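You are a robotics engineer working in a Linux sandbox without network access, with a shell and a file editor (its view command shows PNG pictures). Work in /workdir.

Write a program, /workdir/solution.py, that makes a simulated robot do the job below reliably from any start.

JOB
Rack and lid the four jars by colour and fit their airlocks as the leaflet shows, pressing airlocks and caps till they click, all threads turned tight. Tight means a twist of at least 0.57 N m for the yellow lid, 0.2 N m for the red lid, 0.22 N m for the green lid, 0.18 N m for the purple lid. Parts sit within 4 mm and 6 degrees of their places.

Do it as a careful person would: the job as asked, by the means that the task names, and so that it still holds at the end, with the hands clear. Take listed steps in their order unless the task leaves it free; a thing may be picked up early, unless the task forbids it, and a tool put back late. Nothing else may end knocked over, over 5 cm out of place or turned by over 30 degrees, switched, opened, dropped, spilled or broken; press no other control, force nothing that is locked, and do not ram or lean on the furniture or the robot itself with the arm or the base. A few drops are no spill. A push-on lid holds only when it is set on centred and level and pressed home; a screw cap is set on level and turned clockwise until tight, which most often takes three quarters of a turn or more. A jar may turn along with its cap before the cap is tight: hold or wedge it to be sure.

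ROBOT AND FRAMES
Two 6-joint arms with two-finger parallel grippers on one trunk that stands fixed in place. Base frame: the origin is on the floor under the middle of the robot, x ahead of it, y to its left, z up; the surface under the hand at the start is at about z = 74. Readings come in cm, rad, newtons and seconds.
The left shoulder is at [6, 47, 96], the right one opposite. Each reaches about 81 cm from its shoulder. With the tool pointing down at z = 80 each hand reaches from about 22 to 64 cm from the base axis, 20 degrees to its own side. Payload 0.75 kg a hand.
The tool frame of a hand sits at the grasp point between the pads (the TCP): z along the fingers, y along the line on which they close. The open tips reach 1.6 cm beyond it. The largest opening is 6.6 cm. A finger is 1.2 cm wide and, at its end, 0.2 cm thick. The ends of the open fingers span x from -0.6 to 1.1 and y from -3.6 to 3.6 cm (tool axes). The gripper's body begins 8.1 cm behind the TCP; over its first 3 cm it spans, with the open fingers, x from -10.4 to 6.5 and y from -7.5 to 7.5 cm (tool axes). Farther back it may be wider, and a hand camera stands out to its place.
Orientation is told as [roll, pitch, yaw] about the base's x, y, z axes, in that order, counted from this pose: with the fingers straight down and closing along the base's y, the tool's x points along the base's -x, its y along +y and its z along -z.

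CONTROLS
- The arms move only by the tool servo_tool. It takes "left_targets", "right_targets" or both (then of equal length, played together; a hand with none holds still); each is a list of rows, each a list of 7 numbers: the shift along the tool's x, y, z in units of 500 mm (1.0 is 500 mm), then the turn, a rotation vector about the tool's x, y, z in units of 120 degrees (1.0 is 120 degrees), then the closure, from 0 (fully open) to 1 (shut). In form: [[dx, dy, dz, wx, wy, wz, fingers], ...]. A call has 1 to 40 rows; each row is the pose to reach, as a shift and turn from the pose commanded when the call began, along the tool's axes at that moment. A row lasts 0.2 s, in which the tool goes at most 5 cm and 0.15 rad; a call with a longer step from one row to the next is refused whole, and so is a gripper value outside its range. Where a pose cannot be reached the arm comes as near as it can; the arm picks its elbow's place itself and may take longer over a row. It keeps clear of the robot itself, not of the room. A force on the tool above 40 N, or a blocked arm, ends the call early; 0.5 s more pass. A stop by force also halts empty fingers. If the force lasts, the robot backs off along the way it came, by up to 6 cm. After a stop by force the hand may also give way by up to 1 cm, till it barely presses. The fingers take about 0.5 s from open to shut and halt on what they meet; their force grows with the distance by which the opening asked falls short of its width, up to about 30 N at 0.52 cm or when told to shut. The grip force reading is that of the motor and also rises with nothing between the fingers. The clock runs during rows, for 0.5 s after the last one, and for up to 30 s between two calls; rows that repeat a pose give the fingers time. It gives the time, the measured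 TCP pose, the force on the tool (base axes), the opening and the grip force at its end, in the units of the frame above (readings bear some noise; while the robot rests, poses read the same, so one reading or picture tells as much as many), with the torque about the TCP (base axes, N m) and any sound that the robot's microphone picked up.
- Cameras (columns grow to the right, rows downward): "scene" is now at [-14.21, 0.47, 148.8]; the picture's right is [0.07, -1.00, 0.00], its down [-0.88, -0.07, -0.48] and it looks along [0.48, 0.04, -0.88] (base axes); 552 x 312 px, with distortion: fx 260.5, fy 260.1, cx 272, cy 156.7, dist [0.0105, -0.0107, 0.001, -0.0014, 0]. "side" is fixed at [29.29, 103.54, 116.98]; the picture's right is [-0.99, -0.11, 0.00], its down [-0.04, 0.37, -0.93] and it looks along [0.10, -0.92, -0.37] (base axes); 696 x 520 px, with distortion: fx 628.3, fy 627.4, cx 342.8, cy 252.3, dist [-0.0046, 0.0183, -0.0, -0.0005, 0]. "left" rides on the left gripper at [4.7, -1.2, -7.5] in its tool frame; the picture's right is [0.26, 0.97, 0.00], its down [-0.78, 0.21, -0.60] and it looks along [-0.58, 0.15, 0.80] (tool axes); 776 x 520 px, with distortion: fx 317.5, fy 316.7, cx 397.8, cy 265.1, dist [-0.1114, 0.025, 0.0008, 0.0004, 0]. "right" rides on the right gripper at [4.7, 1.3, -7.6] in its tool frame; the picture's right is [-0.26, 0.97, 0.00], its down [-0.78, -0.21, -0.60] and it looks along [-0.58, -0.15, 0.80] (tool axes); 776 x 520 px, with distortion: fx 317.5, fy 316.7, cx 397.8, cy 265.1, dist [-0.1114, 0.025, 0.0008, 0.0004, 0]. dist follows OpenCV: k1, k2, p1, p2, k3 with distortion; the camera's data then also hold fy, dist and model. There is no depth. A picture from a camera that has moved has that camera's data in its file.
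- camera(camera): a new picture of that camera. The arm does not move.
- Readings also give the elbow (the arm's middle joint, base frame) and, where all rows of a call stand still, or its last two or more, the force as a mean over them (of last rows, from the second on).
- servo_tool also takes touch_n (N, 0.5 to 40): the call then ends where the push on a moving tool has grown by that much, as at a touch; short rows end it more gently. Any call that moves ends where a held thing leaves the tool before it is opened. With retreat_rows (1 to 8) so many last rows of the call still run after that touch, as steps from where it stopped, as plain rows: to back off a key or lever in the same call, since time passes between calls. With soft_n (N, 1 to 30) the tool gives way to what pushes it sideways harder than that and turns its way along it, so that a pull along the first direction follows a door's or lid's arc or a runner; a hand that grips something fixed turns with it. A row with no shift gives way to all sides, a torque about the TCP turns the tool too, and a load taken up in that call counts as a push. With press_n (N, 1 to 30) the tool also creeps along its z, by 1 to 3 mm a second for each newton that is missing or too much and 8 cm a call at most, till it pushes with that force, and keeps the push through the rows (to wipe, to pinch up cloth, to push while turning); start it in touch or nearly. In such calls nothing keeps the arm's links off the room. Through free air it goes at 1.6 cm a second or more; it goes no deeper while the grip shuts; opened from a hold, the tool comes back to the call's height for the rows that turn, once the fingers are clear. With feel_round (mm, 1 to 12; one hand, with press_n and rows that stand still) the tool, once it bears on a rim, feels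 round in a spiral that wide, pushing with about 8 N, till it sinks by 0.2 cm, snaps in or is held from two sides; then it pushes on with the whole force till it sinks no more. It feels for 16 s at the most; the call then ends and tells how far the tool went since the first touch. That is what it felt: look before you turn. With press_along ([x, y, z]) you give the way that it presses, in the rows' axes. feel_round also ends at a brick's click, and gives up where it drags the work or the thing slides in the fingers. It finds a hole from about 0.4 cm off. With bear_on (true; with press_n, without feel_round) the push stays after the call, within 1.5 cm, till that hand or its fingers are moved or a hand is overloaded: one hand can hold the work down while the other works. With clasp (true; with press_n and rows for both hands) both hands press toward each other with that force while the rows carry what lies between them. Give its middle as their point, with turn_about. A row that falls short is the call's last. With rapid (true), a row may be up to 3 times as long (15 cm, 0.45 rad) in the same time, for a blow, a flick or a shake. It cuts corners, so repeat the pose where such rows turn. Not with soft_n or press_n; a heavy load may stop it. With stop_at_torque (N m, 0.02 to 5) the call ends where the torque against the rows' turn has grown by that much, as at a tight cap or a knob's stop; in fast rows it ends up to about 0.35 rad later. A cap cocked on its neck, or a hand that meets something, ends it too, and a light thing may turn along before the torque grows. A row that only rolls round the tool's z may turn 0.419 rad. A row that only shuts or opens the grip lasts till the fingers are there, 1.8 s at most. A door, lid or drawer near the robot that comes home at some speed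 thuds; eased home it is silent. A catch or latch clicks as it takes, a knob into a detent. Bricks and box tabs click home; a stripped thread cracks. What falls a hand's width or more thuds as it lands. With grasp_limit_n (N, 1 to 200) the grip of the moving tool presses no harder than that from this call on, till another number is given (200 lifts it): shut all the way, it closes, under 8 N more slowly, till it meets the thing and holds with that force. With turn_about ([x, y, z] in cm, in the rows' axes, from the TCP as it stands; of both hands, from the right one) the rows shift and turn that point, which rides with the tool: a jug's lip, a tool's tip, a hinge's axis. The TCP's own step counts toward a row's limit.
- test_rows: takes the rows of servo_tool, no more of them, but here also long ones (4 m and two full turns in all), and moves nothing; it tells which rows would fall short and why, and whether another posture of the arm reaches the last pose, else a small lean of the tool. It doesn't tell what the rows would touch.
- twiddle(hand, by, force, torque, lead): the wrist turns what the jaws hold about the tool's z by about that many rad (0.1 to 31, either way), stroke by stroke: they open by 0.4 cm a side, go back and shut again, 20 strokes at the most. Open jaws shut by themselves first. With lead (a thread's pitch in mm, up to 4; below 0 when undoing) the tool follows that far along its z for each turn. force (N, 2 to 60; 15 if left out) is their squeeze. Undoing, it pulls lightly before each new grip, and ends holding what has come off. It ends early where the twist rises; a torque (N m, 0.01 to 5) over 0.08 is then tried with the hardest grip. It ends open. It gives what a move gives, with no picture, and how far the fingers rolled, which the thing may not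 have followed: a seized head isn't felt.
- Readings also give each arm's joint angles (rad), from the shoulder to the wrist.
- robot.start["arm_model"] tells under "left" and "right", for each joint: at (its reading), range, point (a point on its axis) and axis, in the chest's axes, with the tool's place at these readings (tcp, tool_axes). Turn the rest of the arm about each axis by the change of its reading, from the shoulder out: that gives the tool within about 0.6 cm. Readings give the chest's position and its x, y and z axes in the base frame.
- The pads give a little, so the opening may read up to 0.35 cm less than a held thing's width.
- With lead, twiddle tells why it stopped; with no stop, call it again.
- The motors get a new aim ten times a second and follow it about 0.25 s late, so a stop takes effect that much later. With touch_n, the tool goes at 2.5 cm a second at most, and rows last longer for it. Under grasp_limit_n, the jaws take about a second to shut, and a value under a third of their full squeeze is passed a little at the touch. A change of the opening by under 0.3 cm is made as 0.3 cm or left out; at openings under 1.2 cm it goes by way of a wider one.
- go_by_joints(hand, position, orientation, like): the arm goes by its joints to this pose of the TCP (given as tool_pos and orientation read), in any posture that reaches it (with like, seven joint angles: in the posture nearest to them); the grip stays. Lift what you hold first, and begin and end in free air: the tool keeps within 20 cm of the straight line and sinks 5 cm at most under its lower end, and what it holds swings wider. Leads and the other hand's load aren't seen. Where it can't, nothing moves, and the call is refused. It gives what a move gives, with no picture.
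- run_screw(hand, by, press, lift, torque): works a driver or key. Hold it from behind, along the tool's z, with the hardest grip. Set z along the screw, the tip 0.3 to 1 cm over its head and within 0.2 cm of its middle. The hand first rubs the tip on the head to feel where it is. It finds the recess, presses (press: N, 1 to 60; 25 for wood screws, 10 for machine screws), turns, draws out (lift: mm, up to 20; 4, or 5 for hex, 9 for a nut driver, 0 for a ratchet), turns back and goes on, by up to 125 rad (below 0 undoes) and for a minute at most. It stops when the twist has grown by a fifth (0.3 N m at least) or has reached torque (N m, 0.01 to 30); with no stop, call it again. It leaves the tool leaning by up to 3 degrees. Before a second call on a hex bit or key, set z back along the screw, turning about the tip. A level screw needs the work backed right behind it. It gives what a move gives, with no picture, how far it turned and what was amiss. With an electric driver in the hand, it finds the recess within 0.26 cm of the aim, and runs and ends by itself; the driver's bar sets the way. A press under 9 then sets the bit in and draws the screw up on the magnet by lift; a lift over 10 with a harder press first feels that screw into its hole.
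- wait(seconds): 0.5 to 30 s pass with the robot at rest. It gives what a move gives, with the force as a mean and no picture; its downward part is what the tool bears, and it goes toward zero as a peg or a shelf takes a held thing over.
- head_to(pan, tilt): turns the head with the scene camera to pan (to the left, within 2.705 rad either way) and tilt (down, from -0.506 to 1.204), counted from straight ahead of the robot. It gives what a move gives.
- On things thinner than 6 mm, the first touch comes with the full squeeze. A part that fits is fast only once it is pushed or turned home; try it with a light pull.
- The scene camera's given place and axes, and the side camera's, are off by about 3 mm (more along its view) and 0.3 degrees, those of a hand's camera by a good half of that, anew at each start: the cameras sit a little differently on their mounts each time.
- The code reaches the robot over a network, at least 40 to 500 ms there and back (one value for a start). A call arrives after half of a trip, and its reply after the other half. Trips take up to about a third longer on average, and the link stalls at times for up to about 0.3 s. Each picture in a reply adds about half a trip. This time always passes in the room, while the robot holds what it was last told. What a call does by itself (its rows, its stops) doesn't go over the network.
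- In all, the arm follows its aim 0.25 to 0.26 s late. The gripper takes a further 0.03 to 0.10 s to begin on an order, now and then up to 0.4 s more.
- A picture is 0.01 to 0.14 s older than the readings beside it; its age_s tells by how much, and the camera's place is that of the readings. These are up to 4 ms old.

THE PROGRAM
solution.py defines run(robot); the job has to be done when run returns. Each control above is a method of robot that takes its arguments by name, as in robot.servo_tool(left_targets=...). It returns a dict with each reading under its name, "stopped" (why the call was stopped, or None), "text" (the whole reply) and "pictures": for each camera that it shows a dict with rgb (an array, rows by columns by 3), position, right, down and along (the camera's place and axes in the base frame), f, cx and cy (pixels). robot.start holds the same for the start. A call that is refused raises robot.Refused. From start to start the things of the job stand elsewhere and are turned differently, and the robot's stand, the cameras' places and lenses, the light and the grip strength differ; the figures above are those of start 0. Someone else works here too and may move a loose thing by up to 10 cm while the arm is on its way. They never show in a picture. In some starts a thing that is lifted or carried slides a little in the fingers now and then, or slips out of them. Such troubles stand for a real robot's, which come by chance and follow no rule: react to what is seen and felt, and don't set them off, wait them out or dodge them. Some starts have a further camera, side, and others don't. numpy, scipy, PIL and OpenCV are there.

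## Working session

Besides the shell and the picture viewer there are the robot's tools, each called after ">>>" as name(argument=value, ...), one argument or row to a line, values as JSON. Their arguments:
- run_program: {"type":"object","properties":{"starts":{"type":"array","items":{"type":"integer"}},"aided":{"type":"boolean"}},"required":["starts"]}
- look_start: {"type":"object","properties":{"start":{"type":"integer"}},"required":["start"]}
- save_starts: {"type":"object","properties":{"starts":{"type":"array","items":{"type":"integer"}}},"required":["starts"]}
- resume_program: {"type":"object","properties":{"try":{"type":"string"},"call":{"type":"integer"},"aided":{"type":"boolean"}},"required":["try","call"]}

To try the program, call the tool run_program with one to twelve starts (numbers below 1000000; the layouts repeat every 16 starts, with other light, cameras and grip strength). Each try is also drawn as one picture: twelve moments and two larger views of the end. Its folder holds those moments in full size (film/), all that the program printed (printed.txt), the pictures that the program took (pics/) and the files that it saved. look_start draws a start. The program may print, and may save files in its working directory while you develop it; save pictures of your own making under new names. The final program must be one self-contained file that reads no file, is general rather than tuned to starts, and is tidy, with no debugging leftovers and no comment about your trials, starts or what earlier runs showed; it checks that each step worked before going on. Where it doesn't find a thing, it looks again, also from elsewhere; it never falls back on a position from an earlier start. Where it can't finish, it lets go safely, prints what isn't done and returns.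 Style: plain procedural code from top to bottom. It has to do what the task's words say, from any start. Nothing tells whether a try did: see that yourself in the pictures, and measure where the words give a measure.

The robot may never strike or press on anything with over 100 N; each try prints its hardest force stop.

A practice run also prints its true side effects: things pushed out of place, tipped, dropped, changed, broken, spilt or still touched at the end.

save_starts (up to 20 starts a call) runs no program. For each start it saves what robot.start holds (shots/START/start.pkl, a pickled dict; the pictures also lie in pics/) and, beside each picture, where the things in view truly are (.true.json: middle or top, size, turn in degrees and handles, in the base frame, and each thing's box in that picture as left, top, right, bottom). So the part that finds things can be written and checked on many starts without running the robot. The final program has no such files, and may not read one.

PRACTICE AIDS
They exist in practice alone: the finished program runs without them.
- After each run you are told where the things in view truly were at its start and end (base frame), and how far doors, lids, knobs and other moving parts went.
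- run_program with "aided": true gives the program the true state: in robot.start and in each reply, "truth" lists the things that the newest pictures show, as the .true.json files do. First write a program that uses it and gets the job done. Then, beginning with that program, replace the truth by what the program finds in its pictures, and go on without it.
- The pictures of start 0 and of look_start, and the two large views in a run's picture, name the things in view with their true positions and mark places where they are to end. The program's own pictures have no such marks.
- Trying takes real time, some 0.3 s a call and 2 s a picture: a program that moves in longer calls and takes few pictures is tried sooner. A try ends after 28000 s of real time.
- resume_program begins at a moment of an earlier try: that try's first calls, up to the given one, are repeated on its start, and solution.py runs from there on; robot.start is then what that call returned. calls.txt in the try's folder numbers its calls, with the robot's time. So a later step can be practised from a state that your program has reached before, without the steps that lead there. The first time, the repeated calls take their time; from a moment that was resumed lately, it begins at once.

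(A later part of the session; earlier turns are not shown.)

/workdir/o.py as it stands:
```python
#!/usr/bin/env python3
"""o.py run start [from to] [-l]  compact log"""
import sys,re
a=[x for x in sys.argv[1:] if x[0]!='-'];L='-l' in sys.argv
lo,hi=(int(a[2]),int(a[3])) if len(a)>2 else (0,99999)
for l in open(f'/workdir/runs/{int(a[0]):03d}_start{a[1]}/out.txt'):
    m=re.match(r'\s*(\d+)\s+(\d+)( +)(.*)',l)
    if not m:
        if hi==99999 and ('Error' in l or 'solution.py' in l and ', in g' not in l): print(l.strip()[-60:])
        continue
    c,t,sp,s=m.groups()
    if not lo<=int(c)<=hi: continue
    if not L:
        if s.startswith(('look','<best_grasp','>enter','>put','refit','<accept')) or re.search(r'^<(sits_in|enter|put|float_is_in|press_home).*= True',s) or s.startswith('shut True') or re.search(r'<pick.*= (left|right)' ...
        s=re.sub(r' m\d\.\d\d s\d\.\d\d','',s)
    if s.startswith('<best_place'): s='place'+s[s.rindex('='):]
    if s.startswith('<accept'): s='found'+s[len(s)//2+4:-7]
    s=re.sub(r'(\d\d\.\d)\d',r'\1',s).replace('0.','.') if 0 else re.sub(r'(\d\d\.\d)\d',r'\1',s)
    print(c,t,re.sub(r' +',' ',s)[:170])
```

```bash
cd /workdir && sed -n 1,330p src/j_job.py
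```

```text
# ---------------------------------------------------------------- taking and putting

TIGHT = {"yellow": 0.57, "red": 0.2, "green": 0.22, "purple": 0.18}
WRIST_FRICTION = 0.07
# How deep a part is aimed into its mouth, and how deep it has to get to be in: at a first, gentle try, and in all.
PROBE_DEPTHS = {"jar": (1.15, 0.8), "airlock": (0.9, 0.28), "float": (0.75, 0.3)}
ENTRY_DEPTHS = {"jar": (2.6, 1.8), "lid": (0.9, 0.52), "airlock": (1.9, 1.2), "float": (1.2, 0.7), "cap": (0.75, 0.4)}
FLOAT_DEPTH = 4.75
FRUITLESS = []


def holds_still(hand, thing):
    """Whether the part is still between the fingers; if it is not, the belief about it is given up."""
    if thing["on"] == hand and ARM[hand]["opening"] < 0.2:
        lose(thing)
    return thing["on"] == hand


def shut_on(hand, thing, width):
    """Closes the fingers. False if what they meet isn't as wide as the part."""
    set_opening(hand, 0)
    if not -0.6 < ARM[hand]["opening"] - width < 0.4:
        return False
    set_thing(thing, centred(hand, thing["pose"]), IN_THE_FINGERS, hand)
    return True


def way_out(tool):
    """The direction nearest to up in which the fingers slide off a part."""
    return unit(UP - tool[:3, 1] * tool[2, 1])


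def back_off(hand, tool):
    """A pose over this one from which the camera has a good view of what was between the fingers."""
    inward = unit(SHOULDER[hand] - tool[:3, 3])
    choices = np.array([shifted(tool, up * way_out(tool) - back * tool[:3, 2] + nearer * inward)
                        for up, back, nearer in ((3, 4, 0), (5, 1, 0), (4, 0, 0), (3.5, 0, 2))])
    room = np.minimum(clearance(choices, hand_balls(FULL_OPENING)), 1.2)
    return choices[np.argmin(np.minimum(posture_cost(hand, choices), 99) / 4 + np.arange(4) - 6 * room)]


def withdraw(hand):
    """Takes the opened fingers up and off a part."""
    ARM[hand].update(push=0.0, bound=False)
    tool = ARM[hand]["tool"]
    above = shifted(tool, 2.5 * way_out(tool))
    follow({hand: np.r_[line_path(hand, tool, above, 5), line_path(hand, above, back_off(hand, tool), 10)]})


def let_go(hand, thing, on=None):
    set_opening(hand, min(ARM[hand]["opening"] + 1.3, FULL_OPENING))
    set_thing(thing, thing["pose"], spread(0.25, 0.25, 0.08, 0.08), on)
    withdraw(hand)


def has_stayed(thing, frame, within):
    return thing["known"] and norm(step_between(frame, thing["pose"]) * [1, 1, 1, 4, 4, 4]) < within


def reach_round(hand, thing, grasp):
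    """Brings the open fingers down round the part, looking on the way. False if it moved or they were held up."""
    planned, narrow = thing["pose"], grasp["opening"] < grasp["width"] + 1.05 < 6
    ARM[hand]["closure"] = 1 - grasp["opening"] / FULL_OPENING
    target = planned @ grasp["hold"]
    out = way_out(target)
    for rise in (2.8, 1.5) if narrow else (2.8,):
        go_straight(hand, shifted(target, rise * out), 8)
        look(hand)
        if not has_stayed(thing, planned, 1.5):
            return False
        target = thing["pose"] @ grasp["hold"]
        settle(hand, shifted(target, (rise - 0.3) * out), *((0.08, 3) if rise < 2 else (0.2, 1)))
    go_straight(hand, target, 4)
    if (ARM[hand]["tool"] - target)[:3, 3] @ out < 0.9:
        settle(hand, target, 0.15, 2)
    return (ARM[hand]["tool"] - target)[:3, 3] @ out < 0.35


def pick(thing, onward):
    """Takes the part by its best grasp and lifts it. Returns the hand, or None if it has to be tried anew."""
    for _ in range(3):
        grasp = best_grasp(thing, onward)
        hand, planned = grasp["hand"], thing["pose"]
        if not np.isfinite(grasp["cost"]):
            return None
        ARM[hand]["closure"] = 0.0
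        ready = park(OTHER[hand]) and travel(hand, back_off(hand, planned @ grasp["hold"])) and look(hand)
        if not (ready and thing["known"]) or has_stayed(thing, planned, 0.6):
            break
    thing.setdefault("failures", np.zeros(onward.shape))[grasp["index"]] += 4
    if not (ready and has_stayed(thing, planned, 1.5)):
        return None
    if reach_round(hand, thing, grasp) and shut_on(hand, thing, grasp["width"]):
        tool, axis = ARM[hand]["tool"], thing["pose"][:3, 2]
        up = axis if thing["kind"] == "jar" and axis[2] > 0.8 else UP
        go_straight(hand, shifted(tool, (4 if np.isfinite(posture_cost(hand, shifted(tool, 4 * up))) else 3) * up), 6)
    else:
        set_opening(hand, grasp["opening"])
        withdraw(hand)
    held = holds_still(hand, thing)
    look(hand)
    return hand if held else None


def tool_for(thing, middle, axis=UP):
    """The tool's pose that puts the held part's middle and axis there."""
    frame, tool = thing["pose"], ARM[hand_holding(thing)]["tool"]
    return pose(middle, turn_onto(frame[:3, 2], axis) @ frame[:3, :3]) @ inverse(frame) @ tool


def lay_down(hand, thing, place):
    """Lowers the part till it rests on flat ground."""
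    middle, axis = place["pose"][:3, 3], place["pose"][:3, 2]
    go_straight(hand, tool_for(thing, middle + 1.0 * UP, axis))
    look(hand)
    if holds_still(hand, thing):
        go_straight(hand, tool_for(thing, middle - 0.15 * UP, axis), 3, 2)
    return holds_still(hand, thing)


def depth_in(thing, place):
    return mouth_of(place)[2] + SHAPES[thing["kind"]]["half"] - thing["pose"][2, 3]


def tool_at_depth(thing, place, depth, aside=0, axis=UP):
    """The tool's pose that puts the held part's foot so deep in the mouth."""
    return tool_for(thing, mouth_of(place) + aside - depth * UP + SHAPES[thing["kind"]]["half"] * axis, axis)


def jar_under(name):
    """The racked jar that is, or carries, the thing of this name."""
    thing = THINGS.get(name)
    return thing and (thing if thing["on"] == "rack" else jar_under(thing["on"]))


def expect_upright(name):
    """A racked jar sways at a touch, and stands straight again once it is left alone."""
    jar = jar_under(name)
    if jar:
        middle = seat_in(THINGS["rack"], "jar", jar["colour"])["pose"][:3, 3]
        set_thing(jar, pose(middle + np.clip(jar["pose"][:3, 3] - middle, -0.08, 0.08) * [1, 1, 0]),
                  spread(0.1, 0.02, 0.003), "rack")


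def fix_in(thing, place, depth):
    """Believes from now on that the part is fast in its seat."""
    local = pose(place["mouth"] + (SHAPES[thing["kind"]]["half"] - depth) * UP)
    set_thing(thing, THINGS[place["on"]]["pose"] @ local, spread(0.03, 0.04, 0.006), place["on"])
    thing["fitted"] = True
    expect_upright(thing["name"])


def hooking_poses(thing, place, side):
    """A skirt dips on one side, comes up against the neck there, and is levelled over it."""
    axis = unit(UP + side * 0.45 / (SHAPES[thing["kind"]]["radius"] - 0.3))
    stops = ((-0.85, 0.3, axis), (-0.08, 0.3, axis), (-0.08, -0.3, axis), (0.35, -0.25, UP),
             (ENTRY_DEPTHS[thing["kind"]][0], 0, UP))
    return [tool_at_depth(thing, place, depth, out * side, up) for depth, out, up in stops]


def hook_on(hand, thing, place, attempt):
    """Sets a lid or cap over its neck."""
    near = unit(ARM[hand]["tool"][:3, 0] * [1, 1, 0])
    sides = [near, -near, np.cross(UP, near), np.cross(near, UP)]
    dipped = np.array([hooking_poses(thing, place, side)[1] for side in sides])
    cost = grasp_costs(hand, dipped, ARM[hand]["opening"], (thing["name"], place["on"])) + [0, 0.5, 1, 1]
    side = sides[np.argsort(cost)[attempt % max(1, (cost < cost.min() + 5).sum())]]
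    go_straight(hand, hooking_poses(thing, place, side)[0], 4)
    look(hand)
    poses = hooking_poses(thing, place, side)
    if holds_still(hand, thing) and go_straight(hand, poses[1], 2, 2) and go_straight(hand, poses[2], 1.5, 2):
        follow({hand: np.r_[line_path(hand, poses[2], poses[3], 1.5), line_path(hand, poses[3], poses[4], 1.5)]}, 2)


def lower_in(hand, thing, place, attempt):
    """Lowers a part straight into a hole; later attempts aim a little to its sides."""
    aside = 0.13 * leaning_axes(90 * DEG, 5)[2 * attempt % 5] * (attempt > 1)
    go_straight(hand, tool_at_depth(thing, place, -0.6), 4)
    look(hand)
    settle(hand, tool_at_depth(thing, place, -0.3, aside), 0.07)
    for aim, enough in (PROBE_DEPTHS[thing["kind"]], ENTRY_DEPTHS[thing["kind"]]):
        if not go_straight(hand, tool_at_depth(thing, place, aim, aside), 2.5, 2) or depth_in(thing, place) < enough:
            break


def enter(hand, thing, place):
    """Brings the part into the mouth. If it comes to rest on the rim, lifts it and aims anew."""
    for attempt in range(7):
        if not (holds_still(hand, thing) and go_straight(hand, tool_at_depth(thing, place, -1.4), 5)):
            return False
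        look(hand)
        clear_height = ARM[hand]["tool"][2, 3]
        if holds_still(hand, thing):
            (hook_on if thing["kind"] in ("lid", "cap") else lower_in)(hand, thing, place, attempt)
        if not holds_still(hand, thing):
            return False
        loosen(thing, spread(0.1, 0.1, 0.05, 0.05))
        if jar_under(place["on"]):
            loosen(jar_under(place["on"]), spread(0.1, 0.02, 0.02))
        look(hand)
        if depth_in(thing, place) > ENTRY_DEPTHS[thing["kind"]][1] and is_over(thing, place, 0.4, 8):
            return holds_still(hand, thing)
        go_straight(hand, shifted(ARM[hand]["tool"], (clear_height - ARM[hand]["tool"][2, 3]) * UP), 4)
        expect_upright(place["on"])
    return False


def is_over(thing, place, within, degrees):
    return norm((thing["pose"][:3, 3] - mouth_of(place))[:2]) < within and thing["pose"][2, 2] > np.cos(degrees * DEG)


def press_home(hand, thing, place):
    """Pushes harder and harder till the part clicks."""
    home = tool_at_depth(thing, place, SEAT_DEPTH[thing["kind"]])
    for push in (12, 17, 22, 27, 32):
        above = ARM[hand]["tool"][2, 3] - home[2, 3]
        if "snap" not in ROBOT["heard"] and above > -0.5:
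            go_straight(hand, shifted(home, max(above, 0) * UP), 2, 5, push)
    ease_off(hand)
    return "snap" in ROBOT["heard"]


def ease_off(hand):
    if ARM[hand]["push"]:
        go_straight(hand, ARM[hand]["tool"], 2, 3, 2)


def sits_in(view, thing, place, depth, within=0.35):
    """Whether the picture shows the part upright in the mouth, and that deep."""
    seen = rate(view, thing)["match"] > 0.6 * SURE_MATCH[thing["kind"]] or vouched_for(thing, known_things())
    return seen and is_over(thing, place, 0.45, 6) and abs(depth_in(thing, place) - depth) < within


def float_is_in(hand, thing, place):
    """Whether the float has sunk into its airlock: it shows in the mouth but doesn't stand out of it."""
    set_thing(thing, pose(mouth_of(place) - 3.05 * UP), spread(0.1, 0.05, 0.01), place["on"])
    view = look(hand)
    for rise in (0.3, 1.2):
        stuck = fit_alone(view, thing, pose(mouth_of(place) + rise * UP), spread(0.3, 0.5, 0.15), (14, 7, 3))
        if stuck["match"] > 0.7 and stuck["pose"][2, 3] > mouth_of(place)[2] - 1:
            set_thing(thing, stuck["pose"], spread(0.2, 0.2, 0.05))
            return False
    red, blue = chroma(sample(view["rgb"], project(view, mouth_of(place) - np.c_[[1.35, 2, 2.6]] * UP)))
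    return (blue - red).max() > 0.1


def put(hand, thing, place, tool, for_good):
    """Carries the part to a place and leaves it there; in its seat it counts as fitted once that is seen or heard."""
    kind, held_as = thing["kind"], thing["local"]
    hover = shifted(tool, (SEAT_DEPTH[kind] * ("mouth" in place) + 2.5) * UP)
    if not travel(hand, hover if np.isfinite(posture_cost(hand, hover)) else shifted(tool, 4 * UP)):
        place["onward"] = place.get("onward", 0) + 10
        return
    look(hand)
    if not holds_still(hand, thing) or angle_between(held_as[:3, 2], thing["local"][:3, 2]) > 8 * DEG:
        return
    if "mouth" not in place:
        if lay_down(hand, thing, place):
            let_go(hand, thing)
            look(hand)
        return
    ROBOT["heard"] = ""
    entered = enter(hand, thing, place)
    if not holds_still(hand, thing):
        set_thing(thing, place["pose"], spread(0.3, 0.3, 0.1))
    elif not entered:
        place["onward"] = place.get("onward", 0) + 100
        return
    clicked = entered and kind in ("airlock", "cap") and for_good and press_home(hand, thing, place)
    let_go(hand, thing, place["on"])
    expect_upright(place["on"])
    sits = float_is_in(hand, thing, place) if kind == "float" else sits_in(look(hand), thing, place, SEAT_DEPTH[kind])
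    if for_good and (clicked if kind in ("airlock", "cap") else sits):
        fix_in(thing, place, FLOAT_DEPTH if kind == "float" else SEAT_DEPTH[kind])
    elif thing["known"] and (for_good or not entered):
        set_thing(thing, thing["pose"], spread(0.3, 0.3, 0.1, 0.1))


def deliver(hand, thing, goal, places):
    """Puts the held part in its seat or, if that can't be done with this grasp, down on the way."""
    thing.pop("failures", None)
    for _ in range(5):
        if holds_still(hand, thing):
            cost, place, tool = best_place(hand, thing, goal, places)
            if np.isfinite(cost):
                put(hand, thing, place, tool, place is goal)
    if holds_still(hand, thing):
        set_aside(hand, thing)


def bring(thing, goal, places, onward):
    """Takes the part to its seat, unless a closer look shows it there already."""
    kind = thing["kind"]
    if kind in ("jar", "lid") and is_over(thing, goal, 1.0, 12):
        view = look_at(thing["pose"][:3, 3], 1, 20)
        if view and thing["known"] and sits_in(view, thing, goal, SEAT_DEPTH[kind] + 0.2, 0.5):
            fix_in(thing, goal, SEAT_DEPTH[kind])
    hand = thing["known"] and not thing["fitted"] and pick(thing, onward)
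    if hand:
        deliver(hand, thing, goal, places)


def set_aside(hand, thing):
    """Puts the held part down on the nearest free spot, as it is."""
    axis = thing["pose"][:3, 2]
    for spot in sorted(free_spots(thing), key=lambda spot: norm(spot - SHOULDER[hand])):
        place = {"pose": pose(spot + resting_height(thing["kind"], axis) * UP, thing["pose"][:3, :3])}
        if travel(hand, tool_for(thing, place["pose"][:3, 3] + 3 * UP, axis)):
            lay_down(hand, thing, place)
            break
    let_go(hand, thing)
    look(hand)


def open_seats(kind):
    """The seats that are ready for a part of this kind, each with the parts that could go there."""
    seats = []
    for colour in COLOURS[::-1] if kind in ("jar", "lid") else COLOURS:
        jar, lid = THINGS[colour + " jar"], THINGS[colour + " lid"]
        airlock = part_on(lid, "airlock")
        if next_step(colour) == kind:
            parent = {"jar": THINGS["rack"], "lid": jar, "airlock": lid}.get(kind, airlock)
            parts = [thing for thing in known_things() if thing["kind"] == kind and not thing["fitted"]
                     and thing["colour"] not in set(COLOURS) - {colour}]
            seats.append((seat_in(parent, kind, colour), [airlock] if kind == "airlock" and airlock else parts))
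    return seats
```

```bash
cd /workdir && sed -n 331,600p src/j_job.py; cat src/x_dev.py
```

```text
def next_step(colour):
    """What this jar needs next; None when it is complete."""
    lid = THINGS[colour + " lid"]
    if not THINGS[colour + " jar"]["fitted"]:
        return "jar"
    if not lid["tight"]:
        return "turn" if lid["fitted"] else "lid"
    airlock = part_on(lid, "airlock")
    for kind in ("airlock", "float", "cap"):
        part = airlock if kind == "airlock" else part_on(airlock, kind)
        if not (part and part["fitted"]):
            return kind
    return None


def fit_one(kind):
    """Fits the part of this kind that is easiest to fit, or takes it a stage on its way."""
    if missing_parts([kind]) and FRUITLESS.count(kind) < 2 and not search([kind]):
        FRUITLESS.append(kind)
    options = []
    for rank, (goal, parts) in enumerate(open_seats(kind)):
        if parts and (not options or min(options)[0] > (DETOUR if kind in ("jar", "lid") else 99)):
            places, onward = routes_to(parts[0], goal)
            options += [(best_grasp(part, onward)["cost"] + 8 * rank, rank, part["name"], goal, places, onward)
                        for part in parts]
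    if options:
        cost, _, name, goal, places, onward = min(options)
        thing = THINGS[name]
        if not np.isfinite(cost):
            thing["looks"] = thing.get("looks", 0) + 1
            if thing["looks"] < 4:
                look_at(thing["pose"][:3, 3], thing["looks"], 20)
        make_sure_of(thing)
        if thing["known"]:
            bring(thing, goal, places, onward)


# ---------------------------------------------------------------- screwing

def twist_felt(hand):
    return -np.dot(ROBOT["reading"][hand + "_wrist_torque"], ARM[hand]["tool"][:3, 2]) - WRIST_FRICTION


def upright_tool(hand, middle, roll):
    """The pose in which the tool holds a lid from straight above, with the wrist rolled so far."""
    tool = pose(middle + 1.15 * UP, TOOL_DOWN)
    return tool @ pose(0, turn((roll - goal_angles(hand, tool)[5]) * UP)) @ pose([-0.1, 0, 0])


def roll_about(hand, tool, point, by, push):
    count = int(abs(by) / 0.13) + 2
    turns = np.outer(np.arange(1, count + 1) / count * by, tool[:3, 2])
    return follow({hand: goal_angles(hand, np.array([turned_about(tool, point, vector) for vector in turns]))}, 1, push)


def twist_tight(hand, wanted):
    """Rolls the wrist on step by step till the twist is well above the wanted one."""
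    twists = [0.0, 0.0]
    while min(twists[-2:]) < wanted + 0.2 and len(twists) < 30 and ARM[hand]["angles"][5] < 2.7:
        step = np.clip((wanted + 0.35 - twists[-1]) / 6, 0.012, 0.1)
        send_commands({hand: [ARM[hand]["command"] @ pose(0, turn(share * step * UP)) for share in (0.5, 1, 1)]})
        twists.append(twist_felt(hand))
    send_commands({hand: [ARM[hand]["command"] @ pose(0, turn(-twists[-1] / 25 * UP))] * 2})
    return np.minimum(twists[1:], twists[:-1]).max() > wanted + 0.1


def tighten_with_both_hands(hand, jar, lid):
    """Lifts the jar by its lid, has the other hand hold it, turns the lid tight and sees that it is right down."""
    helper, side = OTHER[hand], np.sign(SHOULDER[hand][1])
    ARM[helper]["closure"] = 0.0
    ready = (go_straight(hand, shifted(ARM[hand]["tool"], 4 * UP), 5)
             and travel(hand, pose([37, 3 * side, 102], pointing(-90 * DEG * side, 33 * DEG))) and look(hand))
    for back in (9, 5, 0):
        ready = ready and holds_still(hand, jar)
        if ready:
            axes = turn_onto(-ARM[hand]["tool"][:3, 2], jar["pose"][:3, 2]) @ pointing(90 * DEG * side, 47 * DEG)
            grasp = pose(to_outer(jar["pose"], [0, 0, -1.8]), axes) @ pose([-0.3, 0, -0.4 - back])
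            ready = travel(helper, grasp) if back == 9 else go_straight(helper, grasp, 5)
            ready = ready and (not back or rate(look(helper), jar)["match"] > 0.4)
    if ready and holds_still(hand, jar):
        set_opening(helper, 0)
        ARM[helper]["bound"] = ARM[hand]["bound"] = True
        tight = ARM[helper]["opening"] > 4.8 and twist_tight(hand, TIGHT[lid["colour"]])
        set_opening(helper, FULL_OPENING)
        ARM[helper]["bound"] = ARM[hand]["bound"] = False
        go_straight(helper, ARM[helper]["tool"] @ pose([0, 0, -8]))
        loosen(jar, spread(0.15, 0.1, 0.04, 0.04))
        loosen(lid, spread(0.02, 0.2, 0.02))
        look(helper)
        lid["tight"] = tight and abs(lid["local"][2, 3] - LID_HEIGHT) < 0.22 and lid["local"][2, 2] > np.cos(4 * DEG)
    park(helper)


def run_down(hand, lid, neck, by):
    """Takes hold of the lid from above and turns it so far down its thread. False if it doesn't sit right."""
    ARM[hand]["closure"] = 0.0
    if not (park(OTHER[hand]) and travel(hand, shifted(upright_tool(hand, lid["pose"][:3, 3], -2.6), 2.6 * UP))):
        return False
    loosen(lid, spread(0.05, 0.2, 0.02))
    if sits_in(look(hand), lid, neck, 1.0, 0.55):
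        middle = lid["pose"][:3, 3]
        tool = upright_tool(hand, middle, -2.6)
        go_straight(hand, tool, 4)
        settle(hand, tool, 0.12, 2)
        if shut_on(hand, lid, GRIPS["lid"][0][2]):
            ARM[hand]["bound"] = True
            go_straight(hand, tool, 2, 3, 8)
            roll_about(hand, tool, middle, by, 10)
            ease_off(hand)
            ARM[hand]["bound"] = False
            if ARM[hand]["opening"] > 4.5:
                return True
        set_opening(hand, FULL_OPENING)
        withdraw(hand)
    lid["fitted"] = False
    set_thing(lid, lid["pose"], spread(0.3, 0.3, 0.1, 0.1))
    return False


def screw_tight(colour):
    """Runs the lid down in two strokes, tightens it and racks the jar again."""
    jar, lid = THINGS[colour + " jar"], THINGS[colour + " lid"]
    hand, neck = nearer_hand(lid["pose"][:3, 3]), seat_in(jar, "lid")
    if not run_down(hand, lid, neck, 5.2):
        return
    let_go(hand, lid, jar["name"])
    fix_in(lid, neck, 1.1)
    if run_down(hand, lid, neck, 3.3):
        frame = lid["pose"]
        set_thing(jar, frame @ pose(-LID_HEIGHT * UP), np.array([0.3, 0.2, 0.15, 0.04, 0.06, 0.01]), hand)
        set_thing(lid, frame, spread(0.02, 0.04, 0.005), jar["name"])
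        jar["fitted"] = False
        tighten_with_both_hands(hand, jar, lid)
        deliver(hand, jar, seat_in(THINGS["rack"], "jar", colour), [])


# ---------------------------------------------------------------- sliding the rack

def working_pose():
    """Where the rack should stand so that a hand can reach straight down on each jar."""
    rack, outline = THINGS["rack"]["pose"], surface_points("rack")
    options = []
    for x in np.arange(31.0, max(rack[0, 3], 31.5)):
        for y in rack[1, 3] + np.arange(-2.0, 2.1):
            frame = pose([x, y, rack[2, 3]], turn(-90 * DEG * UP))
            sockets = to_outer(frame, [[along, SOCKET_Y, 0] for along in SOCKET_X.values()])
            reach = np.min([norm((sockets - SHOULDER[hand])[:, :2]) for hand in HANDS], 0).max()
            sweep = np.array([to_outer(nudged(rack, share * step_between(rack, frame)), outline)
                              for share in (0.3, 0.65, 1)])
            room = min(room_around(sweep, 0, ("rack",)).min(), table_margin(sweep).min())
            options.append((max(reach, 51) + 0.1 * y - 0.05 * x - 0.7 * min(x, 32) - 5 * min(room, 1.5), frame))
    return min(options, key=lambda option: option[0])[1]


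def fingertip_holds(hand, goal, spot, way):
    """The tool's poses, in the rack's frame, with the shut fingertips at this spot; the roomiest first."""
    rack, balls = THINGS["rack"]["pose"], hand_balls(0.7)
    tips = np.array([pose(spot, rack[:3, :3].T @ pointing(heading * DEG, tilt * DEG)) @ pose([-0.3, 0, -1.2])
                     for heading in range(0, 360, 10) for tilt in range(-30, 56, 5)])
    for _ in range(6 * (way > 0)):
        tips[:, 1, 3] += (distance_to(SHAPES["rack"], placed_balls(tips, balls)) - balls[:, 3]).min(1) - 0.15
    before = rack @ pose([0, -way, 0]) @ tips
    above = pose(4 * UP) @ before
    cost = 12 * tips[:, 2, 2] + sum(posture_cost(hand, tools) for tools in (before, above, goal @ tips))
    cost -= 12 * sum(np.minimum(clearance(tools, balls, ("rack",)), 1) for tools in (before, above, rack @ tips))
    return [tips[choice] for choice in np.argsort(cost)[:8] if np.isfinite(cost[choice])]


def slide_rack(goal, spots, way):
    """Slides the rack with both hands' shut fingertips, which bear on these spots of it, toward its y or back."""
    rack, holds = THINGS["rack"], {}
    clear, lifted = pose([0, -way, 0]), pose([0, -way, 4])
    for hand, spot in spots.items():
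        set_opening(hand, 0.65)
        holds[hand] = next((hold for hold in fingertip_holds(hand, goal, spot, way)
                            if travel(hand, rack["pose"] @ lifted @ hold)), None)
        if holds[hand] is None:
            return
        look(hand)
    for frames, speed in (((rack["pose"] @ clear,), 5), ((rack["pose"], goal), 3), ((goal @ clear, goal @ lifted), 6)):
        paths = {hand: [] for hand in holds}
        starts = {hand: ARM[hand]["tool"] for hand in holds}
        for frame in frames:
            steps = {hand: step_between(starts[hand], frame @ holds[hand]) for hand in holds}
            count = int(max(norm(step[:3]) for step in steps.values()) / (0.2 * speed)) + 1
            for hand, step in steps.items():
                paths[hand] += [goal_angles(hand, nudged(starts[hand], step * (i + 1) / count)) for i in range(count)]
                starts[hand] = frame @ holds[hand]
        follow(paths)
    set_thing(rack, goal, spread(0.8, 0.02, 0.001, 0.05))
    for hand in holds:
        look(hand)
    for hand in holds:
        park(hand)
        set_opening(hand, FULL_OPENING)
    find_carrier(overview(), rack, goal[1, 3] + np.arange(-8, 8, 0.8))
    look_at(to_outer(rack["pose"], [-9, 0, 4]))


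def is_near(frame, goal, within):
    step = step_between(frame, goal)
    return abs(step[0]) + 13.5 * abs(step[5]) < within and abs(step[1]) < 3.5


def draw_rack_near():
    """Hooks into the end holes and pulls the empty rack into both arms' reach."""
    for _ in range(3):
        goal = working_pose()
        if not is_near(THINGS["rack"]["pose"], goal, 1.6):
            slide_rack(goal, {"left": [-13.5, -1.75, 1.0], "right": [13.5, -1.75, 1.0]}, -1)


def push_rack_back(home):
    for _ in range(3):
        if not is_near(THINGS["rack"]["pose"], home, 3.5) and THINGS["rack"]["pose"][0, 3] < home[0, 3] - 2:
            slide_rack(home, {"left": [-16, -5.5, 0.8], "right": [16, -5.5, 0.8]}, 1)


# ---------------------------------------------------------------- the job

STEPS = {"jar": 24, "lid": 20, "turn": 10, "airlock": 26, "float": 26, "cap": 22}


def fit_everything():
    """Works through the leaflet's steps; after a mishap the earliest step that is open comes first again."""
    tries = dict.fromkeys(STEPS, 0)
    while True:
        step = next((step for step in STEPS if step in map(next_step, COLOURS) and tries[step] < STEPS[step]), None)
        if step is None:
            return
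        tries[step] += 1
        if step == "turn":
            loose = [colour for colour in COLOURS if next_step(colour) == step]
            screw_tight(loose[tries[step] // 7 % len(loose)])
        else:
            fit_one(step)


def assemble():
    if survey():
        home = THINGS["rack"]["pose"]
        draw_rack_near()
        fit_everything()
        push_rack_back(home)


def run(robot):
    begin(robot)
    try:
        assemble()
    except (robot.Refused, ValueError, cv2.error) as trouble:
        print("Had to stop:", trouble)
    for thing in known_things():
        if thing["on"] in HANDS:
            set_aside(thing["on"], thing)
    for hand in HANDS:
        park(hand)
    for colour in COLOURS:
        if next_step(colour):
            print(f"Not done: the {colour} jar, from its step '{next_step(colour)}' on.")


import os, pickle, time, types, traceback
np.set_printoptions(precision=2, suppress=True, linewidth=190)
DEV = {"calls": 0, "depth": 0, "t0": time.time(), "out": None}
def note(*a): print("%4d %4.0f" % (DEV["calls"], ROBOT.get("reading", {}).get("t", 0)) + " " * DEV["depth"], *a, file=DEV["out"], flush=True)
def slim(r):
    return dict(r, pictures={c: dict(p, rgb=cv2.imencode(".jpg", p["rgb"], [cv2.IMWRITE_JPEG_QUALITY, 97, cv2.IMWRITE_JPEG_SAMPLING_FACTOR, cv2.IMWRITE_JPEG_SAMPLING_FACTOR_444])[1]) for c, p in r.get("pictures", {}).items()})
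def state(cov=False): return dict(THINGS=THINGS, ARM=ARM, TABLE=TABLE, FURNITURE=FURNITURE, BELIEF=dict(errors=BELIEF["errors"], cov=BELIEF["cov"] if cov else np.diag(BELIEF["cov"]).copy()))
def record(*a): pickle.dump((DEV["calls"],) + a, DEV["log"]); DEV["log"].flush()
def logged(robot):
    def wrap(name):
        def call(**kw):
            assert ROBOT["reading"]["t"] < DEV.get("limit", 2600), "too long"
            r = getattr(robot, name)(**kw); DEV["calls"] += 1; record(name, kw, slim(r))
            if "truth" in r: DEV["truth"] = r["truth"]
            x = [l for l in r.get("text", "").split("\n") if "heard" in l]
            if r.get("stopped") or x: note("!!", r.get("stopped"), x, [r.get(h + "_ft_force") for h in HANDS])
            return r
        return call
    return types.SimpleNamespace(start=robot.start, Refused=robot.Refused, **{n: wrap(n) for n in ("servo_tool", "camera", "head_to", "wait")})
def vec(v): return "(" + ",".join("%.2f" % x for x in v) + ")"
def tilt_of(f): return np.arccos(np.clip(f[2, 2], -1, 1)) / DEG
def tell(t):
    s = "%s%s t%.0f m%.2f s%.2f" % (t["name"], vec(t["pose"][:3, 3]), tilt_of(t["pose"]), t["match"], t["share"])
    T = DEV.get("truth", [])
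    if T and THINGS["rack"]["known"]:
        off = THINGS["rack"]["pose"][:3, 3] - T[0]["centre"]
        c = [(norm(t["pose"][:3, 3] - off - x["centre"]), i) for i, x in enumerate(T) if x["name"].endswith(t["kind"]) and x["name"].startswith(t["colour"])]
        if c and min(c)[0] < 3: x = T[min(c)[1]]; s += " err%s T%d" % (vec(t["pose"][:3, 3] - off - x["centre"]), x["tilt"])
    return s
def short(a):
    if isinstance(a, dict):
        if "kind" in a: return tell(a)
        if "hold" in a: return "grasp %s g%d sl%.0f c%.1f o%.1f" % (a["hand"], a["index"][1], SLANTS[a["index"][2]] / DEG, a["cost"], a["opening"])
        if "pose" in a: return "@%s%s t%.0f" % (a.get("on"), vec(a["pose"][:3, 3]), tilt_of(a["pose"]))
        return ""
    if isinstance(a, np.ndarray): return vec(a[:3, 3]) if a.shape == (4, 4) else vec(a) if a.shape == (3,) else ""
    if isinstance(a, tuple): return " ".join(map(short, a))
    if isinstance(a, list): return ""
    return "%.2f" % a if isinstance(a, float) else str(a)
def trace(name, before=True, after=True, save=False):
    f = globals()[name]
    def g(*a, **k):
        if save: record("checkpoint", name, state(True))
        if before: note(">" + name, short(a))
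        focus = DEV.get("focus"); DEV["focus"] = next((x for x in a if isinstance(x, dict) and "kind" in x), focus); DEV["depth"] += 1
        try: r = f(*a, **k)
        finally: DEV["depth"] -= 1; DEV["focus"] = focus
        if after is True or (after == "fail" and not r): note("<" + name, "" if before else short(a), "=", short(r))
        return r
    globals()[name] = g
for n in ("fit_one", "screw_tight", "slide_rack"): trace(n, after=False, save=True)
for n in ("survey", "search", "enter", "set_aside"): trace(n)
for n in ("bring", "put", "tighten_with_both_hands"): trace(n, after=False)
for n in ("pick", "press_home", "sits_in", "float_is_in", "twist_felt", "twist_tight", "lose", "accept_sighting", "best_place", "best_grasp"): trace(n, before=False)
for n in ("travel", "go_to_see", "follow", "reach_round", "run_down"): trace(n, before=False, after="fail")
_look, _run, _shut, _refit = look, run, shut_on, refit
def look(hand, roughly=False):
    v = _look(hand, roughly); record("look", {k: v[k] for k in ("frame", "camera")}, state()); t = DEV.get("focus")
    note("look", hand[0], tell(t) if t else "", "rack m%.2f" % THINGS["rack"]["match"], *(["in" + vec(t["local"][:3, 3])] if t and t["on"] in HANDS else []))
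    return v
def shut_on(hand, thing, width):
    r = _shut(hand, thing, width); note("shut", r, ARM[hand]["opening"], ROBOT["reading"][hand + "_finger_force"]); return r
def refit(view, thing):
    m, p = thing["match"], thing["pose"]; _refit(view, thing)
    if thing["match"] != m: note("refit m%.2f" % m, vec(thing["pose"][:3, 3] - p[:3, 3]), tell(thing))
def restore(robot, path, call):
    f = open(path, "rb")
    while True:
        r = pickle.load(f)
        if r[0] == call and r[1] == "checkpoint": break
    s = r[3]; THINGS.update(s["THINGS"]); ARM.update(s["ARM"]); TABLE.update(s["TABLE"]); FURNITURE[:] = s["FURNITURE"]; BELIEF.update(s["BELIEF"]); DEV["calls"] = call
    ROBOT.update(robot=robot, heard=""); take_reading(robot.wait(seconds=0.5))
def run(robot):
    DEV.update(out=open("out.txt", "w"), log=open("log.pkl", "wb")); record("start", {}, slim(robot.start))
    try: globals().get("experiment", _run)(logged(robot))
    except Exception: note(traceback.format_exc()); print(traceback.format_exc()[-300:])
    note("END", [next_step(c) for c in COLOURS], "real %.0f cpu %.0f" % (time.time() - DEV["t0"], time.process_time()))
    for t in known_things(): note("  ", tell(t), t["on"])
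```

```bash
cd /workdir && cat dev.py s.py | head -120; ls runs; ls ex; ls runs/*016* | head -30
```

```text
"""offline helpers"""
import glob,pickle,sys,json,time
import numpy as np, cv2
np.set_printoptions(precision=2,suppress=True,linewidth=190)
for _f in sorted(glob.glob('/workdir/src/[a-j]_*.py')): exec(compile(open(_f).read(),_f,'exec'),globals())
def from_truth(T):
    out=[]
    for i,t in enumerate(T):
        w=t['name'].split();k=w[-1]
        R=turn([0,0,t['yaw']*DEG]) if k=='rack' else np.eye(3)
        out.append({'name':f'{k}{i}','kind':k,'colour':w[0],'pose':pose(t['centre'],R),'tilt':t['tilt']})
    return out
def draw(view,things,scene=None,sc=2,mask=True):
    im=cv2.resize(view['rgb'].astype(np.uint8),None,fx=sc,fy=sc,interpolation=cv2.INTER_CUBIC)
    if mask:
        cs,_=cv2.findContours(cv2.resize(view['hidden'],None,fx=sc,fy=sc),cv2.RETR_LIST,cv2.CHAIN_APPROX_NONE);cv2.drawContours(im,cs,-1,(90,90,255),1)
    for t in things:
        e=visible_edges(view,t,scene if scene is not None else things)
        if not len(e['pixels']): continue
        search_edges(view,e,t['colour'],3);g=agreement(e['offset'],e['score'],np.zeros(len(e['pixels'])),1.2).max(1)
        for p,a in zip(e['pixels'],g): cv2.circle(im,tuple((((p+.5)*sc-.5)*16).astype(int)),16,(0,255,255) if a>.3 else (255,0,255),-1,cv2.LINE_AA,4)
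    return im
def show(ims,cols=2,name='a'):
    h=max(i.shape[0] for i in ims);w=max(i.shape[1] for i in ims);W=np.zeros((h*((len(ims)+cols-1)//cols),w*min(cols,len(ims)),3),np.uint8)
    for k,i in enumerate(ims): W[k//cols*h:k//cols*h+i.shape[0],k%cols*w:k%cols*w+i.shape[1]]=i
    cv2.imwrite(f'/workdir/v/{name}.png',W[...,::-1])
def load_views(s,run='011'):
    L=pickle.load(open(f'/workdir/runs/{run}_start{s}/log.pkl','rb'));V,T=pickle.load(open(f'/workdir/runs/{run}_start{s}/views.pkl','rb'));out=[]
    for tag,i,d,tools in V:
        p=dict(L[i][2]['pictures'][d['camera']]);p['rgb']=cv2.imdecode(p['rgb'],1);v=make_view(p);v.update(d,tag=tag,raw=p['rgb'],tools=tools,index=i)
        if d['camera'] in HANDS: hide_fingers(v,tools[d['camera']],6.6)
        out.append(v)
    return out,T
def crop(v,p,half,size=200,im=None):
    c=project(v,np.array(p));k=v['lens'][0]/norm(v['frame'][:3,3]-p)*half;s=size/2/k
    return cv2.warpAffine(v['raw'] if im is None else im,np.array([[s,0,size/2-s*c[0]],[0,s,size/2-s*c[1]]]),(size,size),flags=cv2.INTER_CUBIC)
def label(im,t): cv2.putText(im,t,(2,11),0,.4,(0,0,0),3);cv2.putText(im,t,(2,11),0,.4,(255,255,0));return im
_LOGS={}
def log_of(run,s):
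    if (run,s) not in _LOGS:
        f=open(f'/workdir/runs/{run:03d}_start{s}/log.pkl','rb');out=[]
        try:
            while True: out.append(pickle.load(f))
        except EOFError: pass
        _LOGS[run,s]=out
    return _LOGS[run,s]
def set_state(st):
    st=pickle.loads(pickle.dumps(st));THINGS.clear();THINGS.update(st['THINGS']);ARM.update(st['ARM']);TABLE.update(st['TABLE']);FURNITURE[:]=st['FURNITURE'];BELIEF.update(st['BELIEF'])
    if BELIEF['cov'].ndim==1: BELIEF['cov']=np.diag(BELIEF['cov'])
def view_at(run,s,call):
    """the view of the look at or before this call, with the state after it"""
    L=log_of(run,s);r=[r for r in L if r[1]=='look' and r[0]<=call][-1];c=[x for x in L if x[0]==r[0] and x[1]=='camera'][0]
    set_state(r[3]);cam=r[2]['camera'];p=dict(c[3]['pictures'][cam]);p['rgb']=cv2.imdecode(p['rgb'],1);v=make_view(p);v['told']=v['frame'];v.update(r[2],raw=p['rgb'],truth=c[3].get('truth'),call=r[0])
    hide_fingers(v,ARM[cam]['tool'],ARM[cam]['opening']);return v
def snap(run,s,call,name=None,half=5,size=330,marks=True):
    v=view_at(run,s,call)
    if name is None: return label(cv2.resize(draw(v,known_things(),sc=1) if marks else v['raw'],None,fx=size/520,fy=size/520,interpolation=cv2.INTER_AREA)[::-1,::-1].copy(),f'{s}:{v["call"]}')
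    p=THINGS[name]['pose'][:3,3];c=project(v,p);k=v['lens'][0]/norm(v['frame'][:3,3]-p)*half;sc=size/2/k
    im=cv2.warpAffine(v['raw'],np.array([[sc,0,size/2-sc*c[0]],[0,sc,size/2-sc*c[1]]]),(size,size),flags=cv2.INTER_CUBIC)
    for t in known_things() if marks else ():
        e=matched_edges(v,t,3)
        if e:
            g=agreement(e['offset'],e['score'],np.zeros(len(e['pixels'])),1.5).max(1)
            for q,a in zip(e['pixels'],g): cv2.circle(im,tuple(np.clip(((q-c)*sc+size/2)*16,-9999,99999).astype(int).tolist()),20,(0,255,255) if a>.3 else (255,0,255),-1,cv2.LINE_AA,4)
    return label(im[::-1,::-1].copy(),f'{s}:{v["call"]} {name} m{THINGS[name]["match"]:.2f}')
#!/usr/bin/env python3
"""s.py run start call[:name[:half]] ...  (-n no marks, -cN cols, -sN size)"""
from dev import *
o={x[1]:x[2:] for x in sys.argv[1:] if x[0]=='-'};a=[x for x in sys.argv[1:] if x[0]!='-'];ims=[];s=int(a[1])
for x in a[2:]:
    if x[0]=='@': s=int(x[1:]);continue
    w=x.split(':');ims.append(snap(int(a[0]),s,int(w[0]),w[1].replace('_',' ') if len(w)>1 else None,float(w[2]) if len(w)>2 else 5,int(o.get('s',330)),'n' not in o))
show(ims,int(o.get('c',3)))
002_start0
003_start0
004_start0
004_start7
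004_start9
005_start0
006_start0
007_start0
007_start16
007_start48
008_start0
008_start16
008_start32
008_start48
009_start0
009_start16
009_start32
009_start48
009_start64
010_start0
010_start16
011_start1
011_start11
011_start12
011_start14
011_start15
011_start3
011_start5
011_start6
011_start8
011_start9
012_start0
012_start3
013_start0
013_start3
014_start0
014_start1
014_start11
014_start12
014_start2
014_start4
014_start5
014_start7
014_start8
014_start9
015_start1
015_start10
015_start11
015_start13
015_start14
015_start15
015_start2
015_start3
015_start6
015_start8
016_start112
016_start113
016_start114
016_start116
016_start117
016_start118
016_start119
016_start120
016_start121
016_start124
016_start125
016_start127
crack.py
e1.py
e2.py
e3.py
e4.py
e5.py
e6.py
e7.py
runs/016_start112:
calls.txt
film
film.png
log.pkl
out.txt
pics
printed.txt
solution.py

runs/016_start113:
calls.txt
film
film.png
log.pkl
out.txt
pics
printed.txt
solution.py

runs/016_start114:
calls.txt
film
film.png
log.pkl
out.txt
pics
printed.txt
solution.py
```

```bash
cd /workdir && ./o.py 16 124 1100 1260 -l | cut -c1-170 | head -90
```

```text
1101 1720 refit m0.61 (0.21,-0.30,0.43) cap 4(46.0,-52.0,74.4) t3 m0.92 s1.00
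1101 1720 look r cap 1(32.9,-26.3,75.6) t0 m0.97 s1.00 err(-0.01,0.00,-0.02) T0 rack m0.00
1104 1724 shut True 3.68 32.7
1106 1726 look r cap 1(32.8,-26.5,79.3) t1 m0.94 s0.79 err(-0.00,-0.01,-0.10) T0 rack m0.00 in(0.34,-0.09,1.42)
1106 1726 <pick cap 1(32.8,-26.5,79.3) t1 m0.94 s0.79 err(-0.00,-0.01,-0.10) T0 = right
1106 1726 place= 0.09 @airlock 1(32.9,-3.11,92.9) t0 (32.7,-3.29,94.3)
1106 1726 >put right cap 1(32.8,-26.5,79.3) t1 m0.94 s0.79 err(-0.00,-0.01,-0.10) T0 @airlock 1(32.9,-3.11,92.9) t0 (32.7,-3.29,94.3) True
1109 1733 look r cap 1(32.8,-3.05,96.6) t0 m0.88 s0.71 err(-0.04,-0.01,-0.13) T1 rack m0.89 in(0.35,-0.09,1.42)
1109 1733 >enter right cap 1(32.8,-3.05,96.6) t0 m0.88 s0.71 err(-0.04,-0.01,-0.13) T1 @airlock 1(32.9,-3.11,92.9) t0
1111 1735 look r cap 1(32.9,-3.11,95.4) t0 m0.91 s0.69 err(-0.04,0.04,-0.15) T1 rack m0.89 in(0.35,-0.09,1.42)
1113 1737 look r cap 1(32.9,-2.96,94.7) t16 m0.84 s0.75 err(-0.03,-0.02,-0.15) T17 rack m0.80 in(0.35,-0.09,1.42)
1117 1744 look r cap 1(33.0,-2.99,93.2) t1 m0.87 s0.77 err(-0.02,0.06,-0.15) T1 rack m0.91 in(0.35,-0.09,1.42)
1117 1744 <enter = True
1119 1746 !! None ['heard: snap'] [[-0.1, -0.8, 0.3], [-0.4, 1.4, 21.8]]
1120 1750 <press_home right cap 1(33.0,-3.12,92.8) t0 m0.87 s0.77 err(-0.01,0.12,-0.13) T0 @airlock 1(32.9,-3.11,92.9) t0 = True
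1123 1753 look r cap 1(32.9,-3.14,92.8) t0 m0.94 s1.00 err(-0.12,0.01,-0.08) T0 rack m0.89
1123 1753 <sits_in cap 1(32.9,-3.14,92.8) t0 m0.94 s1.00 err(-0.12,0.01,-0.08) T0 @airlock 1(32.9,-3.11,92.9) t0 0.93 = True
1123 1753 >fit_one cap
1123 1753 <best_grasp cap 4(46.0,-52.0,74.4) t3 m0.93 s1.00 = grasp right g0 sl15 c3.5 o5.8
1123 1753 >bring cap 4(46.0,-52.0,74.4) t3 m0.93 s1.00 @airlock 4(33.1,-12.1,92.9) t0 
1123 1753 <best_grasp cap 4(46.0,-52.0,74.4) t3 m0.93 s1.00 = grasp right g0 sl15 c3.5 o5.8
1126 1760 look r cap 4(45.8,-51.8,74.5) t3 m0.88 s1.00 rack m0.00
1128 1762 look r cap 4(45.8,-51.8,74.5) t3 m0.82 s1.00 rack m0.00
1130 1765 shut True 3.68 33.5
1132 1767 look r cap 4(45.9,-51.7,78.4) t1 m0.73 s0.80 rack m0.00 in(0.57,-0.07,1.39)
1132 1767 <pick cap 4(45.9,-51.7,78.4) t1 m0.73 s0.80 = right
1132 1767 place= 1.10 @airlock 4(33.1,-12.1,92.9) t0 (33.1,-11.9,94.4)
1132 1767 >put right cap 4(45.9,-51.7,78.4) t1 m0.73 s0.80 @airlock 4(33.1,-12.1,92.9) t0 (33.1,-11.9,94.4) True
1135 1775 look r cap 4(32.7,-12.0,95.9) t1 m0.91 s0.75 rack m0.82 in(0.57,-0.06,1.35)
1135 1775 >enter right cap 4(32.7,-12.0,95.9) t1 m0.91 s0.75 @airlock 4(33.1,-12.1,92.9) t0
1137 1776 look r cap 4(33.0,-12.1,95.3) t1 m0.90 s0.75 rack m0.87 in(0.57,-0.06,1.33)
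1139 1778 look r cap 4(32.9,-12.4,94.5) t16 m0.88 s0.73 rack m0.92 in(0.58,-0.08,1.33)
1143 1785 look r cap 4(33.2,-11.9,93.8) t1 m0.92 s0.71 rack m0.89 in(0.56,-0.07,1.34)
1146 1788 look r cap 4(33.0,-12.0,95.0) t0 m0.92 s0.71 rack m0.88 in(0.57,-0.06,1.34)
1148 1790 look r cap 4(33.3,-11.9,94.9) t16 m0.91 s0.71 rack m0.89 in(0.57,-0.06,1.34)
1152 1797 look r cap 4(33.4,-11.9,93.8) t1 m0.95 s0.73 rack m0.92 in(0.58,-0.07,1.32)
1155 1800 look r cap 4(33.1,-12.1,95.1) t0 m0.93 s0.77 rack m0.91 in(0.57,-0.07,1.32)
1157 1802 look r cap 4(32.8,-11.8,94.4) t16 m0.91 s0.77 rack m0.76 in(0.57,-0.07,1.33)
1161 1809 look r cap 4(33.2,-12.0,93.8) t0 m0.90 s0.75 rack m0.92 in(0.56,-0.07,1.33)
1164 1812 look r cap 4(33.1,-12.1,95.2) t0 m0.91 s0.77 rack m0.91 in(0.56,-0.07,1.32)
1166 1814 look r cap 4(33.3,-12.5,94.7) t16 m0.89 s0.77 rack m0.90 in(0.57,-0.08,1.35)
1170 1821 look r cap 4(33.4,-12.1,93.8) t1 m0.93 s0.67 rack m0.94 in(0.53,-0.08,1.37)
1173 1824 look r cap 4(33.1,-12.1,95.1) t0 m0.91 s0.70 rack m0.94 in(0.53,-0.08,1.38)
1175 1826 look r cap 4(33.3,-11.9,94.7) t16 m0.94 s0.73 rack m0.89 in(0.53,-0.07,1.36)
1179 1832 look r cap 4(33.2,-12.0,93.8) t1 m0.95 s0.70 rack m0.94 in(0.53,-0.08,1.36)
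1182 1835 look r cap 4(33.1,-12.1,95.2) t0 m0.89 s0.68 rack m0.94 in(0.53,-0.08,1.37)
1184 1837 look r cap 4(32.8,-11.8,94.6) t16 m0.89 s0.68 rack m0.88 in(0.53,-0.07,1.35)
1188 1844 look r cap 4(33.2,-11.9,93.8) t1 m0.93 s0.70 rack m0.94 in(0.52,-0.07,1.36)
1191 1847 look r cap 4(33.4,-12.1,95.3) t0 m0.93 s0.67 rack m0.94 in(0.52,-0.07,1.35)
1193 1849 look r cap 4(33.2,-12.0,94.9) t16 m0.91 s0.69 rack m0.88 in(0.53,-0.07,1.33)
1197 1856 look r cap 4(33.3,-11.9,93.8) t1 m0.89 s0.66 rack m0.94 in(0.52,-0.10,1.34)
1198 1857 <enter = False
1198 1857 place= 16.1 @None(46.0,-6.00,74.6) t0 (45.8,-6.13,76.0)
1198 1857 >put right cap 4(33.1,-12.1,95.1) t1 m0.89 s0.66 @None(46.0,-6.00,74.6) t0 (45.8,-6.13,76.0) False
1200 1862 look r cap 4(46.1,-5.97,77.5) t1 m0.97 s0.64 rack m0.99 in(0.51,-0.09,1.33)
1202 1863 look r cap 4(45.9,-6.00,75.8) t1 m0.97 s0.64 rack m0.00 in(0.51,-0.10,1.32)
1206 1868 look r cap 4(46.0,-6.00,74.7) t1 m0.97 s1.00 rack m0.99
1206 1868 >fit_one cap
1206 1868 <best_grasp cap 4(46.0,-6.00,74.7) t1 m0.97 s1.00 = grasp right g0 sl25 c0.6 o5.8
1206 1868 >bring cap 4(46.0,-6.00,74.7) t1 m0.97 s1.00 @airlock 4(33.2,-12.1,92.9) t0 
1206 1868 <best_grasp cap 4(46.0,-6.00,74.7) t1 m0.97 s1.00 = grasp right g0 sl25 c0.6 o5.8
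1208 1873 look r cap 4(46.0,-6.00,74.7) t1 m0.98 s1.00 rack m0.92
1210 1875 look r cap 4(46.0,-5.99,74.7) t0 m0.96 s1.00 rack m0.97
1213 1880 shut True 3.62 32.7
1215 1882 look r cap 4(45.9,-6.08,78.3) t1 m0.95 s0.72 rack m0.99 in(0.38,-0.07,1.50)
1215 1882 <pick cap 4(45.9,-6.08,78.3) t1 m0.95 s0.72 = right
1215 1882 place= 0.02 @airlock 4(33.2,-12.1,92.9) t0 (32.9,-12.2,94.4)
1215 1882 >put right cap 4(45.9,-6.08,78.3) t1 m0.95 s0.72 @airlock 4(33.2,-12.1,92.9) t0 (32.9,-12.2,94.4) True
1217 1887 look r cap 4(33.3,-12.0,96.4) t0 m0.92 s0.72 rack m0.88 in(0.38,-0.08,1.51)
1217 1887 >enter right cap 4(33.3,-12.0,96.4) t0 m0.92 s0.72 @airlock 4(33.2,-12.1,92.9) t0
1219 1889 look r cap 4(33.2,-12.2,95.4) t0 m0.93 s0.72 rack m0.88 in(0.38,-0.09,1.51)
1221 1891 look r cap 4(33.3,-11.9,94.8) t16 m0.89 s0.67 rack m0.82 in(0.38,-0.07,1.52)
1225 1898 look r cap 4(33.2,-11.8,93.9) t1 m0.88 s0.69 rack m0.90 in(0.39,-0.07,1.46)
1228 1901 look r cap 4(33.1,-12.0,95.2) t0 m0.90 s0.67 rack m0.88 in(0.39,-0.08,1.48)
1230 1903 look r cap 4(32.7,-11.9,94.6) t16 m0.84 s0.66 rack m0.92 in(0.38,-0.08,1.50)
1234 1910 look r cap 4(33.0,-11.7,93.8) t0 m0.91 s0.72 rack m0.88 in(0.38,-0.08,1.52)
1237 1913 look r cap 4(33.2,-12.1,95.2) t0 m0.89 s0.72 rack m0.87 in(0.37,-0.09,1.53)
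1239 1915 look r cap 4(33.5,-12.4,94.8) t16 m0.91 s0.70 rack m0.90 in(0.37,-0.09,1.54)
1243 1922 look r cap 4(33.3,-12.0,93.9) t1 m0.91 s0.66 rack m0.90 in(0.34,-0.14,1.54)
1246 1925 look r cap 4(33.1,-12.1,95.2) t1 m0.87 s0.72 rack m0.87 in(0.37,-0.11,1.55)
1248 1927 look r cap 4(33.2,-11.9,94.7) t16 m0.84 s0.69 rack m0.82 in(0.38,-0.11,1.53)
1252 1934 look r cap 4(33.2,-11.8,93.9) t1 m0.86 s0.72 rack m0.89 in(0.38,-0.09,1.57)
1255 1937 look r cap 4(33.0,-12.2,95.1) t0 m0.90 s0.72 rack m0.89 in(0.37,-0.08,1.59)
1257 1939 look r cap 4(32.7,-11.9,94.7) t16 m0.88 s0.66 rack m0.92 in(0.36,-0.09,1.59)
```

```bash
cd /workdir && ./s.py 16 124 1101:cap_4:3 1126:cap_4:3 1128:cap_4:3 1137:cap_4:3 1206:cap_4:3 1208:cap_4:3 1210:cap_4:3 1101:cap_1:3 1111:cap_1:3 -n -c3 -s330
```

```text
(no output)
```

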